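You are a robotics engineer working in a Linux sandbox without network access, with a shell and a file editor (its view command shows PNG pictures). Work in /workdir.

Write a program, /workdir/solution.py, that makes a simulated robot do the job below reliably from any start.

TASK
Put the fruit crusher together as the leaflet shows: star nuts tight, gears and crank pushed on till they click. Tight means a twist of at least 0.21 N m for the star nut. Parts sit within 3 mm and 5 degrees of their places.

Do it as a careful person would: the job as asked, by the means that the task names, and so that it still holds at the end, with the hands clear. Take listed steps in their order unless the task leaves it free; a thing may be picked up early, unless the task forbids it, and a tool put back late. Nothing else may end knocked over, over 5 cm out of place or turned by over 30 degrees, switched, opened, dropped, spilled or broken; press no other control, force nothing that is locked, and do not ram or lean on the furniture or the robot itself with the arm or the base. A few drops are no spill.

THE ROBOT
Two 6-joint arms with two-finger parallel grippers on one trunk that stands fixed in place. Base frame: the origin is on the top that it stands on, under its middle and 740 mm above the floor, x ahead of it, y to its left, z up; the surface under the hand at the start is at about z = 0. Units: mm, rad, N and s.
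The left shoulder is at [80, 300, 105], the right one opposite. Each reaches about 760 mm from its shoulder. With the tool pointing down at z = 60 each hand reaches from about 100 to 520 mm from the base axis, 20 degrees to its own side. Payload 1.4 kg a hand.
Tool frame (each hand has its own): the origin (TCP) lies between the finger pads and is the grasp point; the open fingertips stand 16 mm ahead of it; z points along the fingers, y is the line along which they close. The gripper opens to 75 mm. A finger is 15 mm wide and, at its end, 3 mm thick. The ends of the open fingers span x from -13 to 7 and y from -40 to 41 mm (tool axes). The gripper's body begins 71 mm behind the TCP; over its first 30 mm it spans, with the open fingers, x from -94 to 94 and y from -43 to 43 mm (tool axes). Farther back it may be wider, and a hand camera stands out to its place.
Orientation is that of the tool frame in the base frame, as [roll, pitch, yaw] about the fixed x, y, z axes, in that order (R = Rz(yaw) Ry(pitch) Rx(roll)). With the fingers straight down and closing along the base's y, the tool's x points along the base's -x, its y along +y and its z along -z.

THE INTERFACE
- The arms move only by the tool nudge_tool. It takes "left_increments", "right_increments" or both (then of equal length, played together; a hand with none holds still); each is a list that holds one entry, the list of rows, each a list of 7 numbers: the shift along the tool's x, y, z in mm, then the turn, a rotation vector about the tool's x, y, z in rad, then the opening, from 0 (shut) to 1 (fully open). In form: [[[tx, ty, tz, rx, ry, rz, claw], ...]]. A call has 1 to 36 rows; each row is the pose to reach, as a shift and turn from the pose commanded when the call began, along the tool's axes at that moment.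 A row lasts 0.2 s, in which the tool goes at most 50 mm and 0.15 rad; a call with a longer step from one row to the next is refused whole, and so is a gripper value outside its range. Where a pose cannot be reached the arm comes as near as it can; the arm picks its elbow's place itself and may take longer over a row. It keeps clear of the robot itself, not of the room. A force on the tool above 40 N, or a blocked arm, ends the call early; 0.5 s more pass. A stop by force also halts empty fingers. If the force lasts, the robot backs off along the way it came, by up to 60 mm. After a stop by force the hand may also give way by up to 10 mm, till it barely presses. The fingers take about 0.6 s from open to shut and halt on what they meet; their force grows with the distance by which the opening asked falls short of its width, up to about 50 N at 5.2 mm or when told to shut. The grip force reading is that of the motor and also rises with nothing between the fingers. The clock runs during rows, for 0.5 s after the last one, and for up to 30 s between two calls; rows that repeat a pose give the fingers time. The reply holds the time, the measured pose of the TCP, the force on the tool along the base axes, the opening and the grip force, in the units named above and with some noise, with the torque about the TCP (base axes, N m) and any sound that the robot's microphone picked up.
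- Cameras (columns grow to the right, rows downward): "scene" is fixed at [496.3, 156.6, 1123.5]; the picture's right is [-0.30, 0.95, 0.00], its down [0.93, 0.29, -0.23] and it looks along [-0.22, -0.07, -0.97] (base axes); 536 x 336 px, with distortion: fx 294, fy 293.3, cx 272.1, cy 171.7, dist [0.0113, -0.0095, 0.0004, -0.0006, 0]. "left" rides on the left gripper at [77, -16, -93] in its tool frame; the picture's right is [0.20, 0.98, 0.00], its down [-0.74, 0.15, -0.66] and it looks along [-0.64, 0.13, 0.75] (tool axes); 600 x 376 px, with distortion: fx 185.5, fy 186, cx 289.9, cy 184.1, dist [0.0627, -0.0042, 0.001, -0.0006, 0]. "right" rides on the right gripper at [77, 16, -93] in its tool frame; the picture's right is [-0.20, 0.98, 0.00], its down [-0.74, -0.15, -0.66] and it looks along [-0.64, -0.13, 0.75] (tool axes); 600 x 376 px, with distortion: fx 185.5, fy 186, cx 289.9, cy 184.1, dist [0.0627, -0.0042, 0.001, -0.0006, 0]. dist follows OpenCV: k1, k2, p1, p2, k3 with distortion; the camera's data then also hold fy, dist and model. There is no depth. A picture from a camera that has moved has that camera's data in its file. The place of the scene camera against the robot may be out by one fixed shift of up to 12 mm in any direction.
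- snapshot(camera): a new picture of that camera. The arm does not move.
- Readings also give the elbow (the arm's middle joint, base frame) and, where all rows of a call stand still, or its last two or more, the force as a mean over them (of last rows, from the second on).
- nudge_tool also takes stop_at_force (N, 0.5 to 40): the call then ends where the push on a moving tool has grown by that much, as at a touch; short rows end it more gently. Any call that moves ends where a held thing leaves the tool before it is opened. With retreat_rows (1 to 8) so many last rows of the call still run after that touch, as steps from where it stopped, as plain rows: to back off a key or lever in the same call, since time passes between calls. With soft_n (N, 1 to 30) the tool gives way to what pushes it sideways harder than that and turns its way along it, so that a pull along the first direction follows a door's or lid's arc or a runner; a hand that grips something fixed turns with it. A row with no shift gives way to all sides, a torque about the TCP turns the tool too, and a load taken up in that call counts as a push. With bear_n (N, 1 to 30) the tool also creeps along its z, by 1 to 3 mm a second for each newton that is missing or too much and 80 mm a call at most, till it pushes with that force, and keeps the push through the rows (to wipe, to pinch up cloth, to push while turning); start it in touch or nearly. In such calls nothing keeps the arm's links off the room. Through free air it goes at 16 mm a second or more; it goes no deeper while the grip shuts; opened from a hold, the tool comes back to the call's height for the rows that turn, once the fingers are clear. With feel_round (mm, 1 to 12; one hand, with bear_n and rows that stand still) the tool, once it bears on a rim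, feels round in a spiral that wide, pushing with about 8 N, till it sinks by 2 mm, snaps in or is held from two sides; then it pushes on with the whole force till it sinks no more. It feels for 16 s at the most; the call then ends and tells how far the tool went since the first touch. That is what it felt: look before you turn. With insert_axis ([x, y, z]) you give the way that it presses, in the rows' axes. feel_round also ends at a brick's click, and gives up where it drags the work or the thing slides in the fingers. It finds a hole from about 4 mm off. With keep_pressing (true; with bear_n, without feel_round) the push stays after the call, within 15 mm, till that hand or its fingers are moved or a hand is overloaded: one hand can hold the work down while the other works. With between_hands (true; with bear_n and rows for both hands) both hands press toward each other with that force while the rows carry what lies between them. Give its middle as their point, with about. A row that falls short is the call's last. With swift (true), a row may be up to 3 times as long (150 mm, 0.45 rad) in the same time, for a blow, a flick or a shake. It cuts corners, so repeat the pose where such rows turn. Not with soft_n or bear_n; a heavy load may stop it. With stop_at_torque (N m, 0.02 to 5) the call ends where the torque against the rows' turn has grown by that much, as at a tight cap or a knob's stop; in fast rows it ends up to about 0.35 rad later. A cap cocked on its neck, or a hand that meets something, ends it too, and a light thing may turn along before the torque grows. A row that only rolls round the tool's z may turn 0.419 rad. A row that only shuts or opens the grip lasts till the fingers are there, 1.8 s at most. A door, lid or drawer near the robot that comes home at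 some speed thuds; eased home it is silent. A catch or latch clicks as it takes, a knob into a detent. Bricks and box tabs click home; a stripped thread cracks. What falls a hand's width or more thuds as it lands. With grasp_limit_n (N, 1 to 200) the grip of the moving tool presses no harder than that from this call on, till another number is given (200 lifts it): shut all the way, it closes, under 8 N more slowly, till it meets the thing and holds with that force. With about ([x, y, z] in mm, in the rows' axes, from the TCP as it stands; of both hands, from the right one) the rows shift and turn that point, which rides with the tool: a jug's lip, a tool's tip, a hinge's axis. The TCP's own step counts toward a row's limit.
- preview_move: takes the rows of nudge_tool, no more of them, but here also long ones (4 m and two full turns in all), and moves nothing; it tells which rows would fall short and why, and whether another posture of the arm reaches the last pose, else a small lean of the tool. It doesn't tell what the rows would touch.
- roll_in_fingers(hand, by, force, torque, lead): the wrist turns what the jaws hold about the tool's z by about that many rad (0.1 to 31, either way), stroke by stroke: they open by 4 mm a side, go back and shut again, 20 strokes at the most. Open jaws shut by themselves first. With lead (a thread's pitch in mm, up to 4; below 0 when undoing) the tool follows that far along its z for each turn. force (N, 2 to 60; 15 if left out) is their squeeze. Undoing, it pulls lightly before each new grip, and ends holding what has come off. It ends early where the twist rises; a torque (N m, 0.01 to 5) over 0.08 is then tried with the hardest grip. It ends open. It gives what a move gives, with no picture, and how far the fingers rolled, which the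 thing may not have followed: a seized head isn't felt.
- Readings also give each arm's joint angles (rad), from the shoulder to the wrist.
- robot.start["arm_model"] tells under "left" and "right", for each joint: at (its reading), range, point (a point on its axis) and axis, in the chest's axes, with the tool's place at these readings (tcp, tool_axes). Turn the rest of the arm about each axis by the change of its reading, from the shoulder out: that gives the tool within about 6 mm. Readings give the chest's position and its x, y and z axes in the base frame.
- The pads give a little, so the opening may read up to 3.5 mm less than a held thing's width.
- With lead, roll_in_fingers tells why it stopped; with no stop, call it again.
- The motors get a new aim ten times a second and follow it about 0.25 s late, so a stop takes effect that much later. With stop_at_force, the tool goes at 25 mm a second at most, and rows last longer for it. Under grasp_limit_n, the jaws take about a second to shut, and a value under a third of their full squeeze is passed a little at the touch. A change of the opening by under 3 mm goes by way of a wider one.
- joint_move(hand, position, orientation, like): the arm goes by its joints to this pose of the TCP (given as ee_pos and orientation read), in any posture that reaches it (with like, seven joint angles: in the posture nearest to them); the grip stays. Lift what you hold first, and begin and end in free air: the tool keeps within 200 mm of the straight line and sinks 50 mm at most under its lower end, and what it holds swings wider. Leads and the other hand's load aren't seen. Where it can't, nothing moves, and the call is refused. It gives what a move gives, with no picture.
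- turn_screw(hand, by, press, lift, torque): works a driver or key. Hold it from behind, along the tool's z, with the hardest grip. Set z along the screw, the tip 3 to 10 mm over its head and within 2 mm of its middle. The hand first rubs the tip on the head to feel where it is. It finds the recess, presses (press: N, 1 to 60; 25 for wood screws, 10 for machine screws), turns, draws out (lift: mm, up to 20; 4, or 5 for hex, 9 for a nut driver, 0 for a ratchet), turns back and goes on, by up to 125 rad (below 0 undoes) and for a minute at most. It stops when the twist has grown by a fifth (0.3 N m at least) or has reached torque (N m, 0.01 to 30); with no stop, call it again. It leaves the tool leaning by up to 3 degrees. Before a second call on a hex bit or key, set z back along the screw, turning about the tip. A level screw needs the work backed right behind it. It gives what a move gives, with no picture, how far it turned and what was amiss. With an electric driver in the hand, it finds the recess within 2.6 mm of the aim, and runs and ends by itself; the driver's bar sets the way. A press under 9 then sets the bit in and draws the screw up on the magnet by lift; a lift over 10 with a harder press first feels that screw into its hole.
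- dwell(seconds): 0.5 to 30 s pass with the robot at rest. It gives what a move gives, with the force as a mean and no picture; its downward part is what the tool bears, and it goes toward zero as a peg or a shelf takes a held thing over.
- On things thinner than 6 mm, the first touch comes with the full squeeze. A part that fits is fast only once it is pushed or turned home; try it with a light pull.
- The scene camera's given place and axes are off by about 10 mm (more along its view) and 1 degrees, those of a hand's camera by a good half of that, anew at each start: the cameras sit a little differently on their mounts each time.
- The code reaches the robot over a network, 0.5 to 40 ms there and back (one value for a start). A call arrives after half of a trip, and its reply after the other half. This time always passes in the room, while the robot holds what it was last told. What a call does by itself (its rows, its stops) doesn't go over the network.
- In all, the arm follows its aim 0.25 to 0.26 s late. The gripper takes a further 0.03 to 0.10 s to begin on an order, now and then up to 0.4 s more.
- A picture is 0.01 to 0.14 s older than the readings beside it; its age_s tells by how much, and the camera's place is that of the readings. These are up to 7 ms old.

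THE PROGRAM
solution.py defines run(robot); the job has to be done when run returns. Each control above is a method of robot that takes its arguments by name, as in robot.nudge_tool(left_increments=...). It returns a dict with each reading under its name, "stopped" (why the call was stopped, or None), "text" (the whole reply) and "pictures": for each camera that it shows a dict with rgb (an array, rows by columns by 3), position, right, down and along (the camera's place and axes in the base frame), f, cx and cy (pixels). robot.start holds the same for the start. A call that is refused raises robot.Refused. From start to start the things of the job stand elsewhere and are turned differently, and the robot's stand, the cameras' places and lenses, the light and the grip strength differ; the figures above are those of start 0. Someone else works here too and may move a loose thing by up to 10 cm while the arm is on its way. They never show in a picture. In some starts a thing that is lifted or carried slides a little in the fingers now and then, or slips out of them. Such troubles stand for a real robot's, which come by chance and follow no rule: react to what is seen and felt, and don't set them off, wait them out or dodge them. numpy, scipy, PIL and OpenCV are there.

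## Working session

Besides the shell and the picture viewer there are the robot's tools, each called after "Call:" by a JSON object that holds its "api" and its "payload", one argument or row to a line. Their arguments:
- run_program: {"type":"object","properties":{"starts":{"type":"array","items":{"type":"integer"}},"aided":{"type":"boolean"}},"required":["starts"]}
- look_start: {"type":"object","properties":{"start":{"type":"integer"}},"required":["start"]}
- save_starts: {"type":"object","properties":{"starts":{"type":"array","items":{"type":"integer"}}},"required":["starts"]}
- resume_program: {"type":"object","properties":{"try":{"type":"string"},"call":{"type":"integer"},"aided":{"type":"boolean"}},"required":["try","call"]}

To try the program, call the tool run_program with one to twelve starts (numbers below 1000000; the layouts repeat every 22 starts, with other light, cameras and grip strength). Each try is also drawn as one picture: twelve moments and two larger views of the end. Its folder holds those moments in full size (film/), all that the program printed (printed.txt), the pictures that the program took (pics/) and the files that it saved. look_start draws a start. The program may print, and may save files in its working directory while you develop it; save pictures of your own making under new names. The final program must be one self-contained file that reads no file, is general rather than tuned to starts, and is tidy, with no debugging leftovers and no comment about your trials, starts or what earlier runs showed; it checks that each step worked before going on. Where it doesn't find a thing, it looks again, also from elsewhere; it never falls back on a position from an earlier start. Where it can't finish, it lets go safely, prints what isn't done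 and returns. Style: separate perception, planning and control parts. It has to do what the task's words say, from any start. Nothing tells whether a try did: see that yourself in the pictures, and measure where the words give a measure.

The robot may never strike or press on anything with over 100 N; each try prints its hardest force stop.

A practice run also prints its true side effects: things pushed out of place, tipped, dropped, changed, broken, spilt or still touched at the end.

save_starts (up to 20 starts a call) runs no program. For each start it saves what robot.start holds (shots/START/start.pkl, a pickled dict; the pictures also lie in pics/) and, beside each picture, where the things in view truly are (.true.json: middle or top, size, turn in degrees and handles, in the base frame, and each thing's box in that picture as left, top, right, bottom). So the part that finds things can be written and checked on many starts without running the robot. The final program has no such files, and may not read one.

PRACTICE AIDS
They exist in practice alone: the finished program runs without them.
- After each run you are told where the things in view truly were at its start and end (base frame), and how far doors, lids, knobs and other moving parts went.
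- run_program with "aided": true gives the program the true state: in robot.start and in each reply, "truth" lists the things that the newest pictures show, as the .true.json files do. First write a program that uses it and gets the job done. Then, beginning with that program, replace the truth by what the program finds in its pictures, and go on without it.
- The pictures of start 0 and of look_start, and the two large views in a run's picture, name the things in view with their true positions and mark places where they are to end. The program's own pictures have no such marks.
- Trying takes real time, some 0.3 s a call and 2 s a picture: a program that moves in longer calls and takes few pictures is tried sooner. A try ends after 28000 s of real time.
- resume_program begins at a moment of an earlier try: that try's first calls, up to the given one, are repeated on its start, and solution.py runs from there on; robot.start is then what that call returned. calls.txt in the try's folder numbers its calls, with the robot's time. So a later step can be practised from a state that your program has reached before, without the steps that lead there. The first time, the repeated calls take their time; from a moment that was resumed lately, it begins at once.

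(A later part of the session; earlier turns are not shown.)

```bash
cd /workdir; cat src/d_kinds.py src/c_models.py
```

```text
# ======================================================================
# The kinds of parts: how each may lie, and how it may be held
# ======================================================================

PAD = np.array([(5.8, 0, 16), (-3.6, 0, 16), (-17.3, 0, 4), (-31.7, 0, -12), (5.8, 0, -12)])
PAD_MIDDLE = np.array([-4, 0, 5])


@dataclass(eq=False)
class Grip:
    """The tool's pose in a part's axes; only some grips are fit for mounting the part.

    leeway is by how much the hand may seem to graze things with it.
    """
    tool: np.ndarray
    width: float
    cost: float
    mounts: bool
    leeway: float = 0.0


def grid(xs, ys, zs):
    return np.stack(np.meshgrid(xs, ys, zs, indexing="ij"), -1).reshape(-1, 3).astype(float)


def pinches(patch, across, width, down, degrees, fences=(), mounts=True, cost=0.0):
    """Grips that close along across and cover the patch as well as the fences allow.

    The fingers come along down, turned about across by each of the degrees. A fence (n, d) keeps them at n.p >= d.
    """
    middle, offsets = patch.mean(0), grid(np.arange(-18, 6), 0, np.arange(-6, 19))
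    grips = []
    for sign, angle in itertools.product(SIGNS, degrees):
        axes = turn(unit(across) * angle * DEG) @ axes_pose(down, np.cross(sign * np.asarray(across), down))
        x, _, z = np.moveaxis((patch - middle) @ axes[:3, :3] + offsets[:, None], -1, 0)
        inside = np.min([5.8 - x, 16 - z, 0.66 * (x + 3.6) + 0.75 * (16 - z), z + 12], axis=0)
        misses = 1 - np.clip(inside / 2.5, 0, 1).mean(1) + 0.004 * np.linalg.norm(offsets - PAD_MIDDLE, axis=1)
        corners = middle + (PAD - offsets[:, None]) @ axes[:3, :3].T
        for normal, least in fences:
            misses[(corners @ normal).min(1) < least] = 9
        best = misses.argmin()
        if misses[best] < 0.7:
            grips.append(Grip(moved(axes, middle) @ shift(*-offsets[best]), width, cost + 4 * misses[best], mounts))
    return grips


def wall_pinches(rim, outward, slope, depth, places):
    """Grips on a thin wall that leans outward by slope, at places along its rim."""
    along, down = np.cross(Z, outward), -unit(Z + math.tan(slope) * outward)
    patch = rim + grid((-6, 0, 6), np.linspace(2, depth, 4), 0)[:, :2] @ np.array([along, down])
    return [grip for place in places
            for grip in pinches(patch + place * along, np.cross(down, along), 2.5, down, range(-30, 31, 15),
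                                [(-down, -down @ rim - depth - 5)], cost=abs(place) / 60)]


@dataclass(eq=False)
class Kind:
    """What is known of a thing beforehand. The first of its rests is the one that it is put down in."""
    name: str
    shape: Shape
    tint: str = None
    symmetry: int = 1
    rests: tuple = (np.eye(4),)
    grips: list = ()
    weight: float = 0.3
    teeter: float = 0.0
    drive_end: Shape = None

    @property
    def small(self):
        return self.shape.radius < 60

    @property
    def height(self):
        """How high the thing may stand."""
        return max(np.ptp(apply(rest, self.shape.corners)[:, 2]) for rest in self.rests)

    @property
    def patch_area(self):
        """The least and the most of the ground that the thing's tint may cover in a picture."""
        x, y, z = np.sort(self.shape.high - self.shape.low)
        return (0.1 if self.tint in ("grey", "red") else 0.2) * y * z, 3.5 * (x + y) * z

    @property
    def patch_offset(self):
        """How far that patch's middle may lie from the thing's."""
        return max((0.8 if self.tint == "grey" else 0.45) * self.shape.radius, 9)

    @property
    def round(self):
        return self.symmetry > 12

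    @property
    def symmetries(self):
        return rot_z(np.arange(self.symmetry) * 2 * PI / self.symmetry)

    def angle_between(self, a, b):
        """By how much two poses of the thing are turned against each other, but for its symmetry."""
        return math.acos(min((np.trace(a[:3, :3].T @ (b @ self.symmetries)[:, :3, :3], axis1=1, axis2=2).max() - 1) / 2, 1))

    def standing(self, rotation, x, y, z):
        """The pose with this rotation in which the thing's middle is over x, y and its foot at z."""
        middle, foot = apply(rotation, self.shape.middle), apply(rotation, self.shape.corners)[:, 2].min()
        return moved(rotation, (x - middle[0], y - middle[1], z - foot))

    def leans(self, rest):
        """A rotation that the thing rests in and those from which it falls back into it, each with its cost."""
        tilts = [share * self.teeter * axis for share in (0.5, -0.5, 1, -1) for axis in (X, Y) if self.teeter]
        return np.array([rest] + [turn(tilt) @ rest for tilt in tilts]), 5 * np.array([0] + [norm(tilt) for tilt in tilts])

    def nearest_rest(self, placed):
        """The number of the rest that a pose comes nearest to, and the direction in the thing that is then up."""
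        ups = np.array([(rest @ self.symmetries)[:, 2, :3] for rest in self.rests])
        rest, symmetry = np.unravel_index((ups @ placed[2, :3]).argmax(), ups.shape[:2])
        return rest, ups[rest, symmetry]

    def at_rest(self, placed, z):
        """The pose in which the thing comes to rest when it is let go on a level surface."""
        rotation = turn(turn_onto(placed[:3, :3] @ self.nearest_rest(placed)[1], Z)) @ pose(placed[:3, :3])
        return self.standing(rotation, *apply(placed, self.shape.middle)[:2], z)


def steps(first, last):
    return np.arange(first, last + 1, 7.5)


def bearing_kind():
    def faces(*heights):
        return grid(0, (-8, 8), heights), X, 17.2, -Z

    def flanges(*heights):
        return grid((-7.5, 7.5), 0, heights), Y, 26.2, -Z

    grips = (pinches(*faces(16, 21, 26, 31), steps(-45, 45), [(Z, 4)])
             + pinches(*faces(8, 14, 20, 26), steps(-90, -30), [(Z, 3), (Y, -10.5)], cost=0.3)
             + pinches(*faces(8, 14, 20, 26), range(-135, -90, 15), [(Y, -10.5)], False)
             + pinches(*faces(26, 29, 32), range(-45, 46, 15), [(Z, 22)], False, 1.0)
             + pinches(*flanges(14, 20, 26, 32), steps(-30, 30), [(Z, 5)], False)
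             + pinches(*flanges(8, 14, 20, 26), steps(30, 90), [(Z, 3), (X, -6.3)], False)
             + pinches(*flanges(8, 14, 20, 26), range(105, 136, 15), [(X, -6.3)], False)
             + pinches(*flanges(26, 29, 32), range(-45, 46, 15), [(Z, 22)], False, 1.0)
             + pinches(*flanges(26, 29, 32), range(30, 91, 15), [(Z, 19), (X, -6.3)], False, 1.0))
    return Kind("bearing", bearing_shape(), "brass", 2, (np.eye(4), rot_y(PI / 2), rot_x(PI / 2), rot_x(PI)),
                grips, 0.6, 14 * DEG)


def roller_kind(tint, end):
    grips = [grip for depth in (2.5, 5.5)
             for grip in pinches(grid(0, (-depth, depth), (-2, 3, 8)), X, 39.6, -Y, range(-45, 46, 15),
                                 [(Y, -depth - 5)], cost=1.5 / depth)]
    return Kind(tint + " roller", roller_shape(tint, end), tint, 36, (rot_x(PI / 2),), grips, 2.0,
                drive_end=drive_end_shape(end))


def nut_kind():
    knob = grid(0, (-2, 2), (13, 16, 19, 22))
    grips = (pinches(knob, X, NUT_WIDTH, -Z, steps(-45, 45), [(Z, 4)])
             + pinches(knob, X, NUT_WIDTH, -Z, range(-45, 46, 15), [(Z, 14.5)])
             + pinches(knob, X, NUT_WIDTH, -Z, steps(-90, -30), [(Z, 2.5), (Y, -11)], mounts=False)
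             + pinches(knob, X, NUT_WIDTH, -Z, steps(-150, -90), [(-Z, -20.5), (Y, -11)], mounts=False))
    return Kind("star nut", nut_shape(), "black", 6, (np.eye(4), rot_x(92 * DEG), rot_x(69 * DEG), rot_x(PI)),
                grips, 0.3, 20 * DEG)


def gear_kind(tint):
    grips = pinches(grid(0, (-2, 2), (11, 13, 15, 17, 19)), X, 22, -Z, steps(0, 60), [(Z, 9.3)])
    return Kind(tint + " gear", gear_shape(tint), tint, 24, (np.eye(4), rot_x(PI)), grips, 0.2)


def crank_kind():
    grips = pinches(grid((-5, 0, 2), 0, (11, 14, 17, 20)), Y, 21.6, -Z, steps(-75, 0), [(Z, 5.5)])
    for sign in SIGNS:
        grips += pinches(grid(57.6, (-2, 2), (36, 42, 48, 54)), X, 18.4, -Z, sign * steps(30, 90),
                         [(Z, 26), (-sign * Y, -7.3)], mounts=False)
    return Kind("crank", crank_shape(), "red", 1, (rot_y(14 * DEG), np.eye(4), rot_x(PI / 2), rot_x(-PI / 2)),
                grips, 0.5, 14 * DEG)


BOARD = Kind("board", board_shape())
FRAME = Kind("frame", frame_shape(), "green", 2)
DISH = Kind("pulp dish", dish_shape(), "white", 2, weight=0.8,
            grips=wall_pinches(np.array([63.7, 0, 36]), X, 4.5 * DEG, 9, (-15, 0, 15)))
HOPPER = Kind("hopper", hopper_shape(), "grey", 2, weight=2.5,
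              grips=wall_pinches(np.array([55, 0, 68]), X, 16.9 * DEG, 19, (0,))
              + wall_pinches(np.array([0, 67, 68]), Y, 18.6 * DEG, 19, (0,)))
BEARING, NUT, CRANK = bearing_kind(), nut_kind(), crank_kind()
WHITE_ROLLER, BLACK_ROLLER = roller_kind("white", LONG_END), roller_kind("black", SHORT_END)
WHITE_GEAR, BLACK_GEAR = gear_kind("white"), gear_kind("black")


@dataclass(eq=False)
class Seat:
    """Where a part belongs, in the frame's axes; it gets there from travel away, along -outward."""
    name: str
    kind: Kind
    local: np.ndarray
    outward: np.ndarray
    travel: float
    part: object = None
    done: bool = False

    @property
    def clicks(self):
        return self.outward[1] > 0.5

    def nearest(self, local):
        """Of the poses in which the part sits, the one that is nearest to this."""
        error = inverse(self.local) @ local
        period = 2 * PI / (3600 if self.kind.round or self.kind in (NUT, CRANK) else self.kind.symmetry)
        return self.local @ rot_z(round(yaw_of(error[:3, 0]) / period) * period)

    def holds(self, local):
        distance, angle = difference(self.nearest(local), local)
        return distance < 3 and angle < 5 * DEG


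def leaflet():
    """The seats, in the leaflet's order."""
    level = rot_x(-PI / 2)
    seats = [Seat("pulp dish", DISH, shift(z=7), Z, WALL_TOP - 7)]
    seats += [Seat("bearing", BEARING, shift(x * SLOT_X, y * WALL_MIDDLE, SLOT_FLOOR) @ rot_z(PI / 2),
                   Z, WALL_TOP - SLOT_FLOOR) for y in SIGNS for x in SIGNS]
    seats += [Seat(kind.name, kind, shift(x * SLOT_X, 0, AXLE_HEIGHT) @ level, Z, 40)
              for x, kind in ((1, WHITE_ROLLER), (-1, BLACK_ROLLER))]
    seats += [Seat("hopper", HOPPER, shift(z=WALL_TOP), Z, STUD_TOP - WALL_TOP)]
    seats += [Seat("star nut", NUT, shift(x * STUD_X, 0, WALL_TOP + PLATE), Z, STUD_TOP - WALL_TOP - PLATE)
              for x in (-1, 1)]
    seats += [Seat(kind.name, kind, shift(x * SLOT_X, COLLAR, AXLE_HEIGHT) @ level, Y, end - COLLAR)
              for x, kind, end in ((1, WHITE_GEAR, LONG_END), (-1, BLACK_GEAR, SHORT_END))]
    return seats + [Seat("crank", CRANK, shift(SLOT_X, COLLAR + 20, AXLE_HEIGHT) @ level @ rot_z(PI / 2),
                         Y, LONG_END - COLLAR - 20)]
# ======================================================================
# Models of the crusher's parts and of the hands
# ======================================================================

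BOARD_TOP, TABLE_FRONT = 12.0, 198.0
WALL_MIDDLE, WALL_TOP, SLOT_FLOOR, SLOT_X = 56.15, 104.3, 69.0, 22.0
STUD_X, STUD_TOP, AXLE_HEIGHT, PLATE = 95.0, 116.0, 82.6, 2.0
COLLAR, SHORT_END, LONG_END = 68.0, 88.0, 107.0
NUT_WIDTH, NUT_TOP, PITCH = 29.6, 23.0, 1.0
SIGNS = (1, -1)


def span(sign, a, b):
    return sorted((sign * a, sign * b))


def frame_shape():
    """x runs along the frame, y toward the side of the gears."""
    solids = [box(-108, 108, -75, 75, 0, 7, tint="green")]
    for s in SIGNS:
        y = span(s, 50.3, 62)
        solids += [box(-105.3, 105.3, *y, 7, SLOT_FLOOR, tint="green"),
                   box(*span(s, 85, 105.3), -50.3, 50.3, 94, WALL_TOP, tint="green"),
                   box(*span(s, 68.5, 72.5), -50.3, 50.3, 7, 13, tint="green"),
                   cylinder(3.15, WALL_TOP, STUD_TOP, at=(s * STUD_X, 0), corners=12)]
        solids += [box(*x, *y, SLOT_FLOOR, WALL_TOP, tint="green")
                   for x in ((-105.3, -32.65), (-11.35, 11.35), (32.65, 105.3))]
    return Shape(solids, 3.0)


def board_shape():
    """The origin lies in the middle of the top. The far edge does not stand out from the table's rim."""
    shape = Shape([box(-165, 165, -430, 430, -BOARD_TOP, 0, tint="board")], 8.0)
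    shape.edges = shape.edges[shape.edges.points[:, 0] < 160]
    return shape


def dish_shape():
    solids = walls(rounded(59.7, 40, 3.5), rounded(62.2, 42.5, 6), 0, 36, rounded(62.5, 43.5, 3.5),
                   rounded(65, 46, 6), tint="white", smooth=True)
    return Shape(solids + [prism(rounded(59.7, 40, 3.5), 0, 2.5, tint="white", smooth=True, crispness=0.2)], 2.5)


def bearing_shape():
    """x runs through the fork, z up along its prongs."""
    solids = [box(-8.6, 8.6, -5.4, 5.4, 0, 8, tint="brass")]
    for s in SIGNS:
        prong = [(s * 5.4, 0), (s * 10, 0), (s * 10, 34), (s * 7.8, 34), (s * 5.4, 31)]
        solids.append(Solid([(-8.6, y, z) for y, z in prong], [(8.6, y, z) for y, z in prong], tint="brass"))
        solids += [box(*span(k, 6.5, 8.6), *span(s, 10, 13.1), 0, 34, tint="brass") for k in SIGNS]
    return Shape(solids, 1.2)


def roller_shape(tint, end):
    """z runs from the middle toward the drive end."""
    return Shape([cylinder(19.8, -46.5, 46.5, corners=24, tint=tint, crispness=0.6),
                  cylinder(5, -67, -46.5, corners=12), cylinder(5, 46.5, end, corners=12),
                  cylinder(6.7, COLLAR - 2, COLLAR, corners=12, crispness=0.3)], 1.6)


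def drive_end_shape(end):
    """The piece of shaft that only one end of a roller has."""
    return Shape([cylinder(5, COLLAR + 2, end, corners=12)], 1.0)


def hopper_shape():
    def outline(x, y):
        return rectangle(-x, x, -y, y)

    throat = outline(33.8, 43.5)
    solids = walls(throat, outline(107, 61.6), 0, PLATE, tint="grey")
    solids += walls(throat, outline(36.3, 46), PLATE, 68, outline(53.8, 65.7), outline(56.3, 68.2), tint="grey")
    return Shape(solids, 3.0, [(s * STUD_X, 0, PLATE, 4.5, 1) for s in SIGNS])


def nut_shape():
    """The origin lies at the mouth of the thread; a lobe points along x."""
    lobes = [cylinder(5.5, 10.7, 23, at=9.5 * heading(k * PI / 3)[:2], corners=12, tint="black") for k in range(6)]
    return Shape([cylinder(9.2, 0, 10.7, tint="brass"), cylinder(13.3, 10.7, 23, corners=12, tint="black")] + lobes,
                 1.2, [(0, 0, 0, 3.3, -1)])


def gear_shape(tint):
    """The origin lies at the mouth of the bore on the flat side; z points to the hub."""
    return Shape([cylinder(21.8, 0, 8, corners=24, tint=tint, crispness=0.5), cylinder(11, 8, 20, tint=tint)],
                 1.3, [(0, 0, 20, 5.2, 1), (0, 0, 0, 5.2, -1)])


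def crank_shape():
    """The origin lies at the mouth of the bore; x points along the arm, z along the handle."""
    handle = [cylinder(r0, z0, z1, r1, at=(57.6, 0)) for r0, z0, z1, r1 in
              ((6.3, 22, 30.5, 9.2), (9.2, 30.5, 56.5, 9.2), (9.2, 56.5, 62, 6))]
    side = np.array([(65.4, 4.7), (63, 7.2), (-7, 10.8), (-11, 6.8)])
    arm = prism(np.vstack([side, side[::-1] * (1, -1)]), 16, 22, tint="red", smooth=True)
    return Shape([cylinder(10.1, 0, 16), arm] + handle, 1.4, [(0, 0, 0, 5.2, -1)])


def finger_solids(sign, gap):
    """One finger in the tool's axes, from rows of: z, far edge, inner face, outer face."""
    rows = ((16, -3.6, -0.4, 2.9), (4, -17.3, 0.3, 5.0), (-5, -25.5, 0.8, 6.5), (-12, -31.7, 1.2, 8.3),
            (-35, -52, 2.5, 17.9), (-60.7, -76, 3.9, 28.6), (-71, -76, 3.9, 28.6))
    cuts = [[(x, sign * (gap / 2 + y), z) for x, y in ((far, inner), (5.8, inner), (5.8, outer), (far, outer))]
            for z, far, inner, outer in rows]
    return [Solid(a, b, tint="black") for a, b in zip(cuts, cuts[1:])]


def open_fingers_shape():
    """Both fingers, fully open, with only the edges that the hand's own camera sees well."""
    shape = Shape(finger_solids(1, FULL_GAP) + finger_solids(-1, FULL_GAP), 1.5)
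    edges = Edges.joined([Edges.of_solid(s, 1.5) for s in shape.solids])
    x, z = edges.points[:, 0], edges.points[:, 2]
    shape.edges = edges[((np.abs(edges.directions[:, 2]) > 0.3) | (z > 15.9)) & (z > np.where(x > 0, -60, -35))]
    return shape


def palm_shape():
    return Shape([box(-94, 6, -46, 46, -100, -71), box(-76, 6, -40, 40, -71, -66),
                  cylinder(34, -170, -100, at=(-44, 0), corners=8)], 5.0)


def camera_shape(side):
    stalk = Solid([(-12, y, z) for y, z in rectangle(-5, 5, -120, -110)],
                  [(80, y - 16 * side, z) for y, z in rectangle(-5, 5, -113, -103)])
    return Shape([stalk, cylinder(21, -122, -80, at=(85, -17 * side), corners=8)], 4.0)


FULL_GAP, SHUT = 75.0, 3.0
FINGERS = [Shape(finger_solids(s, 0), 1.6) for s in SIGNS]
PALM = palm_shape()
STAND = Shape([cylinder(48, 0, 900, corners=8),
               prism(rectangle(-400, -60, -500, 600), 0, 700, rectangle(-500, -340, -500, 600))]
              + [solid for s in SIGNS for solid in (cylinder(48, 0, 150, at=(60, 300 * s), corners=8),
                                                    box(22, 98, *span(s, 195, 405), 0, 24))], 50.0)
BARREL = Shape([cylinder(19.8, -46.5, 46.5)], 9.0)
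BLOCK = Shape([box(92, 118, 337, 363, 0, 14)], 3.0)
LINK_SHAPES = {1: Shape([box(-38, 38, -45, 45, -35, 300)], 20.0), 2: Shape([box(-95, -15, -38, 38, 0, 280)], 20.0),
               3: Shape([box(-80, 35, -38, 38, 10, 110)], 20.0)}
```

```bash
cd /workdir; cat src/i_eyes.py src/j_finding.py src/p_scout.py
```

```text
# ======================================================================
# Perception II: looking at things that are roughly known
# ======================================================================

OPEN_FINGERS = open_fingers_shape()


class Eyes:
    def __init__(self, robot, world):
        self.robot, self.world, self.rng = robot, world, np.random.default_rng(0)
        self.board_hues = {}
        given = robot.start["pictures"]["scene"]
        axes = np.column_stack([given["right"], given["down"], given["along"]])
        self.scene_camera = Body(world.belief, None, pose(Rotation.from_matrix(axes).as_matrix(), given["position"]),
                                 spread((11, 11, 18), 0.8))

    def overview(self):
        """A new picture of the scene camera."""
        picture = Picture(self.robot.snapshot(camera="scene")["pictures"]["scene"], self.scene_camera)
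        picture.covers = [(shape, inverse(picture.pose) @ placed)
                          for hand in self.world.hands for shape, placed in hand.bodies()]
        self.gauge_light(picture)
        return picture

    def picture(self, hand):
        """A new picture of a hand's camera."""
        picture = Picture(self.robot.snapshot(camera=hand.name)["pictures"][hand.name], hand.camera)
        bodies = hand.bodies()[:3] + self.world.other(hand).bodies()
        picture.covers = [(shape, inverse(hand.camera.pose) @ placed) for shape, placed in bodies]
        self.gauge_light(picture)
        return picture

    def covers(self, picture, but=None):
        back = inverse(picture.pose)
        return picture.covers + [(shape, back @ placed) for shape, placed in self.world.bodies(but)]

    def gauge_light(self, picture):
        """Finds the colour that the bare board has in the picture."""
        board = self.world.board
        grid = np.stack(np.meshgrid(np.arange(-140, 141, 20), np.arange(-400, 401, 20), 0), -1).reshape(-1, 3)
        points = apply(inverse(picture.pose) @ board.pose, grid)
        points = points[picture.in_sight(points, self.covers(picture), margin=6.0)]
        colours = self.board_hues.setdefault(picture.camera, [])
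        if len(points) > 12 or not colours:
            pixels = picture.project(points)[None] if len(points) > 12 else self.rng.random((1, 500, 2)) * picture.size
            colours.append(np.median(picture.colours(pixels)[0], axis=0))
        hue = np.median([colour / colour[1] for colour in colours], axis=0)
        picture.board_colour = hue * math.sqrt(colours[-1][1] * np.median([colour[1] for colour in colours]))

    def sight(self, picture, thing, slack=0.0, twist=np.zeros(6)):
        """Fits the thing near where it is believed to be, or a twist away; slack is a covariance to search beyond that."""
        covariance = thing.belief.covariance_of(thing.jacobian_from(picture.camera))
        covariance = 1.5 * covariance + slack + thing.about_middle(spread(0.3, 0.2))
        return fit_shape(picture, thing.shape, inverse(picture.pose) @ thing.pose @ from_twist(twist), covariance,
                         self.covers(picture, thing), self.rng)

    def follow(self, picture, thing, slack=None, enough=SURE_FIT):
        """Learns from the picture where the thing is, and returns the sighting.

        If it fits less than enough where it should be, it is sought as far around as the covariance slack.
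        """
        sighting = self.sight(picture, thing)
        if slack is not None and sighting.score < enough and sighting.length > 20:
            twists = self.rng.multivariate_normal(np.zeros(6), slack, 14) * np.linspace(0, 1.3, 14)[:, None]
            other = max((self.sight(picture, thing, slack / 4, twist) for twist in twists),
                        key=lambda s: s.score * (s.length > 0.6 * sighting.length))
            if other.score > max(sighting.score + 0.12, GOOD_FIT + 0.05) and other.length > 40:
                self.world.belief.loosen(thing, slack)
                sighting = other
        if sighting.seen:
            self.accept(picture, thing, thing.shape, sighting, thing.kind.round)
            self.tell_ends_apart(thing, {picture: sighting})
        return sighting

    def check_loose_things(self, picture, but=None):
        """Forgets the things that the picture should show lying about, and does not."""
        for thing in self.world.things:
            if thing.kind.grips and thing.known and not thing.parent and thing is not but:
                if norm(thing.middle - picture.pose[:3, 3]) < 400:
                    sighting = self.sight(picture, thing)
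                    self.tell_ends_apart(thing, {picture: sighting})
                    if sighting.score < POOR_FIT and sighting.share > 0.6 and sighting.length > 60:
                        thing.forget()

    def tell_ends_apart(self, thing, sightings):
        """The pictures of a loose roller vote on which end of it is the drive end."""
        if thing.kind.drive_end and not thing.parent:
            for (picture, sighting), sign in itertools.product(sightings.items(), SIGNS):
                if sighting.seen:
                    placed = sighting.placed @ rot_x(PI * (sign < 0))
                    end = fit_shape(picture, thing.kind.drive_end, placed, spread(0.4, 0.3),
                                    self.covers(picture, thing) + [(BARREL, placed)], self.rng)
                    thing.votes += sign * (end.edges - 0.3) * min(end.length / 60, 1)
            if thing.votes < 0:
                thing.put(None, thing.pose @ rot_x(PI), spread((2, 2, 0.5), (0.5, 0.5, 2)))
                thing.votes = -thing.votes

    def accept(self, picture, body, shape, sighting, is_round=False):
        """Takes a sighting into the belief, allowing for errors that all of its edges share."""
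        middle = apply(sighting.placed, shape.middle)
        pixel, reach = norm(middle) / picture.focal[0], min(shape.radius, norm(middle) / 2)
        across = math.hypot(0.1, 0.15 * pixel)
        shared = spread((across, across, across * max(norm(middle) / reach, 1)), across / reach / DEG)
        to_body = adjoint(inverse(sighting.placed) @ axes_pose(middle, X, middle))
        shared = to_body @ shared @ to_body.T + is_round * np.diag([0, 0, 0, 0, 0, 1.0])
        damping = np.linalg.inv(np.eye(6) + sighting.information @ shared)

        def pull():
            residual = to_twist(inverse(body.pose) @ picture.pose @ sighting.placed)
            return damping @ (sighting.information @ residual + sighting.pull)

        body.belief.fuse(body.jacobian_from(picture.camera), damping @ sighting.information, pull)

    def find_own_fingers(self, hand, picture):
        """Finds how the camera sits on the hand, from the open fingers in its picture."""
        covariance = self.world.belief.covariance_of(hand.tool.jacobian_from(hand.camera))
        expected = inverse(hand.camera.local)
        sighting = max((fit_shape(picture, OPEN_FINGERS, expected, 1.5 * covariance, [], self.rng) for _ in range(3)),
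                       key=lambda s: s.score)
        if sighting.score > 0.45:
            self.accept(picture, hand.tool, OPEN_FINGERS, sighting)
        return sighting
# ======================================================================
# Perception III: finding things that may lie anywhere
# ======================================================================

CELL = 3.0
KIND_GROUPS = {(FRAME,): ("green",), (BLACK_ROLLER,): ("black",), (HOPPER, DISH, WHITE_ROLLER): ("white", "grey"),
               (CRANK,): ("red",), (NUT, BLACK_GEAR): ("black",), (BEARING,): ("brass",), (WHITE_GEAR,): ("white",)}
LYING_FLAT = spread((20, 20, 0.4), (0.4, 0.4, 15))


class Guess(Thing):
    """That a thing of some kind lies at some place: a belief of its own, with what each picture says to it."""

    def __init__(self, kind, placed, covariance):
        super().__init__(Belief(), kind)
        self.put(None, placed, covariance)
        self.sightings = {}

    @property
    def support(self):
        return sum(min(s.share, s.length / 150)
                   * max(min(s.score - LIKELY_FIT, max(s.tint - 0.12, s.edges - 0.72)), -0.15)
                   for s in self.sightings.values())

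    @property
    def is_seen_from_two_sides(self):
        rays = np.array([unit(picture.pose[:3, 3] - self.middle) for picture, sighting in self.sightings.items()
                         if sighting.score > LIKELY_FIT and sighting.share > 0.5])
        return len(rays) > 1 and (rays @ rays.T).min() < math.cos(15 * DEG)

    def is_like(self, other):
        if self.kind is other.kind and self.kind.drive_end:
            return norm((self.pose - other.pose)[:3, 3]) < 5 and abs(self.pose[:3, 2] @ other.pose[:3, 2]) > 0.96
        return (self.kind is other.kind and norm(self.middle - other.middle) < 5
                and self.kind.angle_between(self.pose, other.pose) < 16 * DEG)


class Finder:
    """Gathers pictures, guesses from each what lies where, and weighs each guess in all the others."""

    CONVINCING, LEAD = 0.25, 0.06

    def __init__(self, eyes):
        self.eyes, self.world = eyes, eyes.world
        self.album, self.guesses, self.challenged, self.studied = [], [], [], 0

    def __enter__(self):
        self.unknowns = len(self.world.belief.unknowns)
        return self

    def __exit__(self, *_):
        self.world.belief.keep_first(self.unknowns)

    def add(self, picture):
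        picture.camera = picture.camera.frozen()
        self.album.append(picture)

    def missing(self, kind):
        return [thing for thing in self.world.things if thing.kind is kind and not thing.known]

    def patches(self, picture, tints, height):
        """The middles and areas of tinted patches that no known thing explains, the largest first."""
        xs, ys = np.arange(*WORK_AREA[0], CELL), np.arange(*WORK_AREA[1], CELL)
        points = grid(xs, ys, height)
        seen = apply(inverse(picture.pose), points)
        colours = picture.colours(picture.project(seen).reshape(len(xs), len(ys), 2))
        tinted = np.max([picture.likeness(colours, tint) for tint in tints], axis=0).ravel() > 0.5
        rays = unit(picture.pose[:3, 3] - points)
        tinted &= rays[:, 2] > 0.4
        if "white" in tints:
            tinted &= (points - rays * height / rays[:, 2:])[:, 0] < self.world.board.middle[0] + TABLE_FRONT
        covers = self.eyes.covers(picture) + [(STAND, inverse(picture.pose))]
        tinted[tinted] = picture.in_sight(seen[tinted], covers, margin=4.0)
        mask = cv2.morphologyEx(tinted.reshape(len(xs), len(ys)).astype(np.uint8), cv2.MORPH_CLOSE, np.ones((3, 3)))
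        _, _, stats, middles = cv2.connectedComponentsWithStats(mask)
        patches = [(np.array([xs[0] + CELL * row, ys[0] + CELL * column, height]), CELL ** 2 * cells)
                   for (column, row), cells in zip(middles[1:], stats[1:, cv2.CC_STAT_AREA])]
        return sorted(patches, key=lambda patch: -patch[1])[:14]

    def hints(self, overview):
        """Where the scene camera shows something that is tinted like a missing thing."""
        return [spot for kinds, tints in KIND_GROUPS.items() for spot, area in self.patches(overview, tints, 22.0)
                if any(self.missing(kind) and kind.patch_area[0] < area < kind.patch_area[1] for kind in kinds)]

    def wishes(self, hints):
        """Points to look at, and how much each is wished for: hints and guesses most, and where a thing last was."""
        cells = grid(np.arange(*WORK_AREA[0], 40) + 20, np.arange(*WORK_AREA[1], 40) + 20, 22)
        points = np.vstack([cells, *hints])
        wishes = np.array([np.clip((110 - self.world.beyond_board(point)[0]) / 80, 0.03, 1) for point in points])
        wishes[len(cells):] *= 15
        for shape, placed in self.world.bodies():
            wishes *= np.linalg.norm((points - apply(placed, shape.middle))[:, :2], axis=1) > shape.radius / 2
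            wishes *= in_the_open([(shape, placed)], apply(placed, shape.middle) + 2000 * Z, points)
        places = [thing.middle * (1, 1, 0) + 22 * Z for thing in self.world.things if thing.was_known and not thing.known]
        for place in places:
            wishes *= 1 + 6 * (np.linalg.norm(points - place, axis=1) < 120)
        spots = [(place, 60) for place in places]
        for guess in self.guesses:
            ends = apply(guess.pose, guess.shape.middle + np.outer(SIGNS, guess.shape.high - guess.shape.middle) / 2)
            spots += [(end * (1, 1, 0) + 22 * Z, 150 * min(guess.support, 0.3)) for end in ends]
        points, wishes = np.vstack([points, *(spot for spot, _ in spots)]), np.r_[wishes, [wish for _, wish in spots]]
        return points[wishes > 0], wishes[wishes > 0]

    def ways_to_lie(self, kind, spot):
        """The poses that a thing can have at a spot, and how freely it may depart from them."""
        step = np.clip(12 / kind.shape.radius, 10 * DEG, 30 * DEG)
        halves = [PI / (kind.symmetry if abs(rest[2, 2]) > 0.99 else 1) for rest in kind.rests]
        turns = [rot_z(yaw) @ rest for rest, half in zip(kind.rests, halves) for yaw in np.arange(-half, half - 0.01, step)]
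        beyond, outward = self.world.beyond_board(spot)
        if kind is FRAME or abs(beyond) > min(kind.shape.radius + 8, 45):
            level = BOARD_TOP if kind is FRAME or beyond < 0 else 0.0
            return [kind.standing(t, *spot[:2], level) for t in turns], spread((3, 3, 0.4), (0.4, 0.4, step / 3 / DEG))
        poses = [kind.standing(t, *spot[:2], BOARD_TOP if beyond < 2 else 0.0) for t in turns]
        for tilt in (10, 20, 30) if kind.round else (20,):
            leaning = turn(np.cross(Z, outward) * tilt * DEG * min(30 / kind.shape.radius, 1))
            poses += [kind.standing(leaning @ t, *spot[:2], 1.0) for t in turns]
        lean = min(150 / kind.shape.radius, 6)
        return poses, spread(4, (lean, lean, step / 3 / DEG))

    def weigh(self, guess, picture):
        """Lets a picture speak for or against a guess, and refine it."""
        if norm(picture.pose[:3, 3] - guess.middle) > 420 and guess.kind is not FRAME:
            return
        view = copy.copy(picture)
        anchor = self.world.frame if self.world.frame.known else picture.camera
        error = self.world.belief.covariance_of(picture.camera.jacobian_from(anchor))
        view.camera = Body(guess.belief, None, picture.pose, error)
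        sighting = self.eyes.sight(view, guess)
        if sighting.share > 0.3:
            guess.sightings[picture] = sighting
            if sighting.seen:
                self.eyes.accept(view, guess, guess.shape, sighting, guess.kind.round)

    def rough_scores(self, evidence, shape, placed, offsets):
        """How well the shape fits when shifted by each offset, times the share of it that shows; and that share."""
        picture = evidence.picture
        back = inverse(picture.pose)
        contour = Contour(picture, shape, back @ placed, picture.covers, most=70)
        if len(contour.pixels) < 12:
            return np.zeros(len(offsets)), 0.0
        blur = np.clip(shape.radius / 35 * picture.focal[0] / norm(apply(back @ placed, shape.middle)), 1.2, 3.2)
        points = apply(back @ placed, contour.edges.points) + (offsets @ back[:3, :3].T)[:, None]
        return contour.share * evidence.scores(contour, picture.project(points), round(2 * blur) / 2 + 0.2), contour.share

    def guesses_at(self, pictures, kind, spot):
        """The likeliest ways for a thing of this kind to lie near a spot, each weighed in the first of the pictures."""
        reach = kind.patch_offset
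        steps = np.linspace(-reach, reach, 2 * int(reach / max(2.3, kind.shape.radius / 22) + 1) + 1)
        offsets, rough, guesses = grid(steps, steps, 0), [], []
        poses, covariance = self.ways_to_lie(kind, spot)
        maps = [picture.evidence_round(spot, kind.shape.radius + reach) for picture in pictures]
        for placed in poses:
            scores, shares = map(sum, zip(*(self.rough_scores(evidence, kind.shape, placed, offsets) for evidence in maps)))
            rough.append(((scores.max() + 0.15) / (shares + 0.6), moved(placed, offsets[scores.argmax()])))
        for _, placed in sorted(rough, key=lambda pair: -pair[0]):
            if sum(guess.pose[2, :3] @ placed[2, :3] > 0.7 for guess in guesses) >= 1 + 5 // len(kind.rests) or len(guesses) > 8:
                continue
            guesses.append(Guess(kind, placed, covariance + spread(np.array([1, 1, 0]) * (1.5 + kind.shape.radius / 30), 0)))
            self.weigh(guesses[-1], pictures[0])
            if len(guesses) > 2 and max(guess.support for guess in guesses) < -0.04:
                break
        return guesses

    def pursue(self, picture, kind, spot, helpers):
        """Adds to the guesses what a picture, with so many others, suggests at a spot; each is weighed in all."""
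        others = [other for other in self.album if other is not picture]
        qualities = view_quality(np.array([other.pose for other in self.album]), spot, self.world.bodies())
        others.sort(key=lambda other: -qualities[self.album.index(other)])
        helpers = [other for other in others[:helpers] if qualities[self.album.index(other)] > 0.1]
        for guess in sorted(self.guesses_at([picture] + helpers, kind, spot), key=lambda guess: -guess.support)[:5]:
            if guess.support > 0 and not any(guess.is_like(other) for other in self.guesses):
                for other in others:
                    if guess.support > -0.1:
                        self.weigh(guess, other)
                self.guesses.append(guess)

    def is_sure(self, guess):
        """Whether the pictures bear a guess out, and better than any other for the same place."""
        rivals = [other.support for other in self.guesses if other.overlaps(guess) and not other.is_like(guess)]
        return (guess.support > self.CONVINCING and guess.is_seen_from_two_sides
                and guess.support > max(rivals, default=0) + self.LEAD * (len(guess.sightings) < 6))

    def adopt(self, guess):
        """Takes a guess for one of the missing things of its kind."""
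        thing, level = self.missing(guess.kind)[0], guess.kind.at_rest(guess.pose, self.world.ground(guess.middle))
        thing.put(None, level, LYING_FLAT)
        if abs(thing.middle[2] - guess.middle[2]) > 3 or guess.kind.angle_between(level, guess.pose) > 7 * DEG:
            thing.put(None, guess.pose, spread(10, 10))
        for picture, sighting in guess.sightings.items():
            if sighting.score > LIKELY_FIT:
                self.eyes.accept(picture, thing, thing.shape, sighting, thing.kind.round)
        self.eyes.tell_ends_apart(thing, guess.sightings)

    def challenge(self, guess):
        """Seeks other ways for the thing to lie at a guess's place, in the pictures that show it best."""
        pictures = sorted(guess.sightings, key=lambda picture: -guess.sightings[picture].length)
        for picture in pictures[:2 * (len(guess.kind.rests) > 1)]:
            self.pursue(picture, guess.kind, guess.middle, 0)
        reversed_guess = Guess(guess.kind, turned(guess.pose, PI * Z, guess.pose[:3, 3]), spread((2, 2, 0.4), (0.4, 0.4, 2)))
        if not guess.kind.drive_end and not any(reversed_guess.is_like(other) for other in self.guesses):
            for picture in pictures:
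                self.weigh(reversed_guess, picture)
            self.guesses.append(reversed_guess)
        self.challenged.append(guess.middle)

    def settle(self, forced=False):
        """Takes the guesses that have become sure into the world, and drops those that cannot hold."""
        for guess in sorted(self.guesses, key=lambda guess: -guess.support):
            if guess.support > self.CONVINCING and all(norm(guess.middle - place) > 15 for place in self.challenged):
                self.challenge(guess)
        for guess in sorted(self.guesses, key=lambda guess: -guess.support):
            if guess.support < 0 or not self.missing(guess.kind) or not self.world.has_room(guess):
                self.guesses.remove(guess)
            elif self.is_sure(guess) or forced and guess.support > self.CONVINCING / 2:
                self.adopt(guess)
                self.guesses.remove(guess)

    def leads(self, pictures, kinds):
        """The patches in the pictures that may be things of these kinds, the most promising first."""
        leads, least = [], min(kind.patch_area[0] for kind in kinds)
        for picture in pictures:
            leads += [(view_quality(picture.pose[None], spot)[0] * min(area / least, 4), picture, spot, area)
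                      for spot, area in self.patches(picture, KIND_GROUPS[kinds], 22.0) if area > least]
        return [lead[1:] for lead in sorted(leads, key=lambda lead: -lead[0]) if lead[0] > 0.25]

    def study(self):
        """Goes through the pictures that are new."""
        new, self.studied = self.album[self.studied:], len(self.album)
        for guess, picture in itertools.product(self.guesses, new):
            self.weigh(guess, picture)
        for kinds in (kinds for kinds in KIND_GROUPS if any(map(self.missing, kinds))):
            tried = []
            for picture, spot, area in self.leads(new, kinds):
                found = [thing for thing in self.world.things if thing.known and thing.kind in kinds]
                tries = sum(norm(spot - other) < 25 for other in tried)
                if tries < 3 and all(norm(spot - thing.middle) > 0.9 * thing.shape.radius for thing in found):
                    tried.append(spot)
                    for kind in filter(self.missing, kinds):
                        if kind.patch_area[0] < area < kind.patch_area[1]:
                            self.pursue(picture, kind, spot, 2 * (tries == 1))
                    self.settle()
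        self.settle()
# ======================================================================
# Control IV: searching the work area
# ======================================================================

class Scout:
    """Moves the cameras about till things are found."""

    MOST_VIEWS, FIRST_SWEEP = 20, 7

    def __init__(self, handler):
        self.handler, self.world, self.eyes, self.has_surveyed = handler, handler.world, handler.eyes, False

    def look_from(self, hand, motors):
        self.handler.park(self.world.other(hand))
        self.handler.go(hand, motors)
        picture = self.handler.look(hand)
        self.eyes.follow(picture, self.world.board)
        return picture

    def look_further(self, finder, hints):
        view = most_telling_view(self.world, *finder.wishes(hints), [picture.pose for picture in finder.album])
        if not view:
            raise Setback("there is no place to look from")
        finder.add(self.look_from(*view))

    def search(self, finder, things, hints):
        """Goes on looking till the things are known, or there is little hope."""
        finder.study()
        for _ in range(self.MOST_VIEWS):
            if not all(thing.known for thing in things):
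                self.look_further(finder, hints)
                finder.study()
        finder.settle(forced=True)

    def find_again(self, things):
        if not all(thing.known for thing in things):
            with Finder(self.eyes) as finder:
                self.search(finder, things, finder.hints(self.eyes.overview()))
        for thing in things:
            thing.newly_lost = False

    def find_frame(self):
        """The scene camera shows where the frame stands; if not, the hands' cameras seek it."""
        for hand in self.world.hands:
            self.handler.park(hand)
        finder, picture, frame = Finder(self.eyes), self.eyes.overview(), self.world.frame
        guesses = [guess for spot, area in finder.patches(picture, ["green"], 70.0)[:2] if area > FRAME.patch_area[0]
                   for guess in finder.guesses_at([picture], FRAME, spot) if guess.sightings]
        best = max(guesses, key=lambda guess: guess.sightings[picture].score, default=None)
        if best and best.sightings[picture].seen:
            frame.put(None, best.pose, LYING_FLAT)
            self.eyes.accept(picture, frame, FRAME.shape, best.sightings[picture])
        self.find_again([frame])
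        if not frame.known:
            raise Setback("the frame is nowhere to be seen")

    def find_board(self):
        """The frame stands on the board."""
        board, picture = self.world.board, self.eyes.overview()
        board.put(None, moved(board.pose, (self.world.frame.middle - board.middle) * Y), spread((8, 8, 0.05), (0.02, 0.02, 1)))
        self.eyes.gauge_light(picture)
        self.eyes.follow(picture, board, board.about_middle(spread((25, 25, 0.01), (0.01, 0.01, 2))), 1.0)

    def calibrate(self, finder, hand):
        """Learns from the frame how an arm and its camera truly stand."""
        frame = self.world.frame
        self.handler.arms[hand].set_gap(FULL_GAP)
        self.eyes.find_own_fingers(hand, self.eyes.picture(hand))
        for side in ((-0.3, hand.side, 1.2), (-1, 0.2 * hand.side, 1.5), (0.2, 0.5 * hand.side, 1.5)):
            space = Space(self.world, hand, other_arm=False, floor=self.world.unseen_height)
            motors = view_for(space, frame, frame.middle, (200, 260), lambda views: 3 * np.arccos(views @ unit(side)))
            if motors is not None:
                finder.add(self.look_from(hand, motors))

    def survey(self):
        """Finds the frame, the board and all the parts."""
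        self.find_frame()
        self.find_board()
        with Finder(self.eyes) as finder:
            hints = finder.hints(self.eyes.overview())
            for hand in self.world.hands:
                self.calibrate(finder, hand)
            for _ in range(self.FIRST_SWEEP):
                self.look_further(finder, hints)
            self.search(finder, self.world.things, hints)
        self.has_surveyed = True
```

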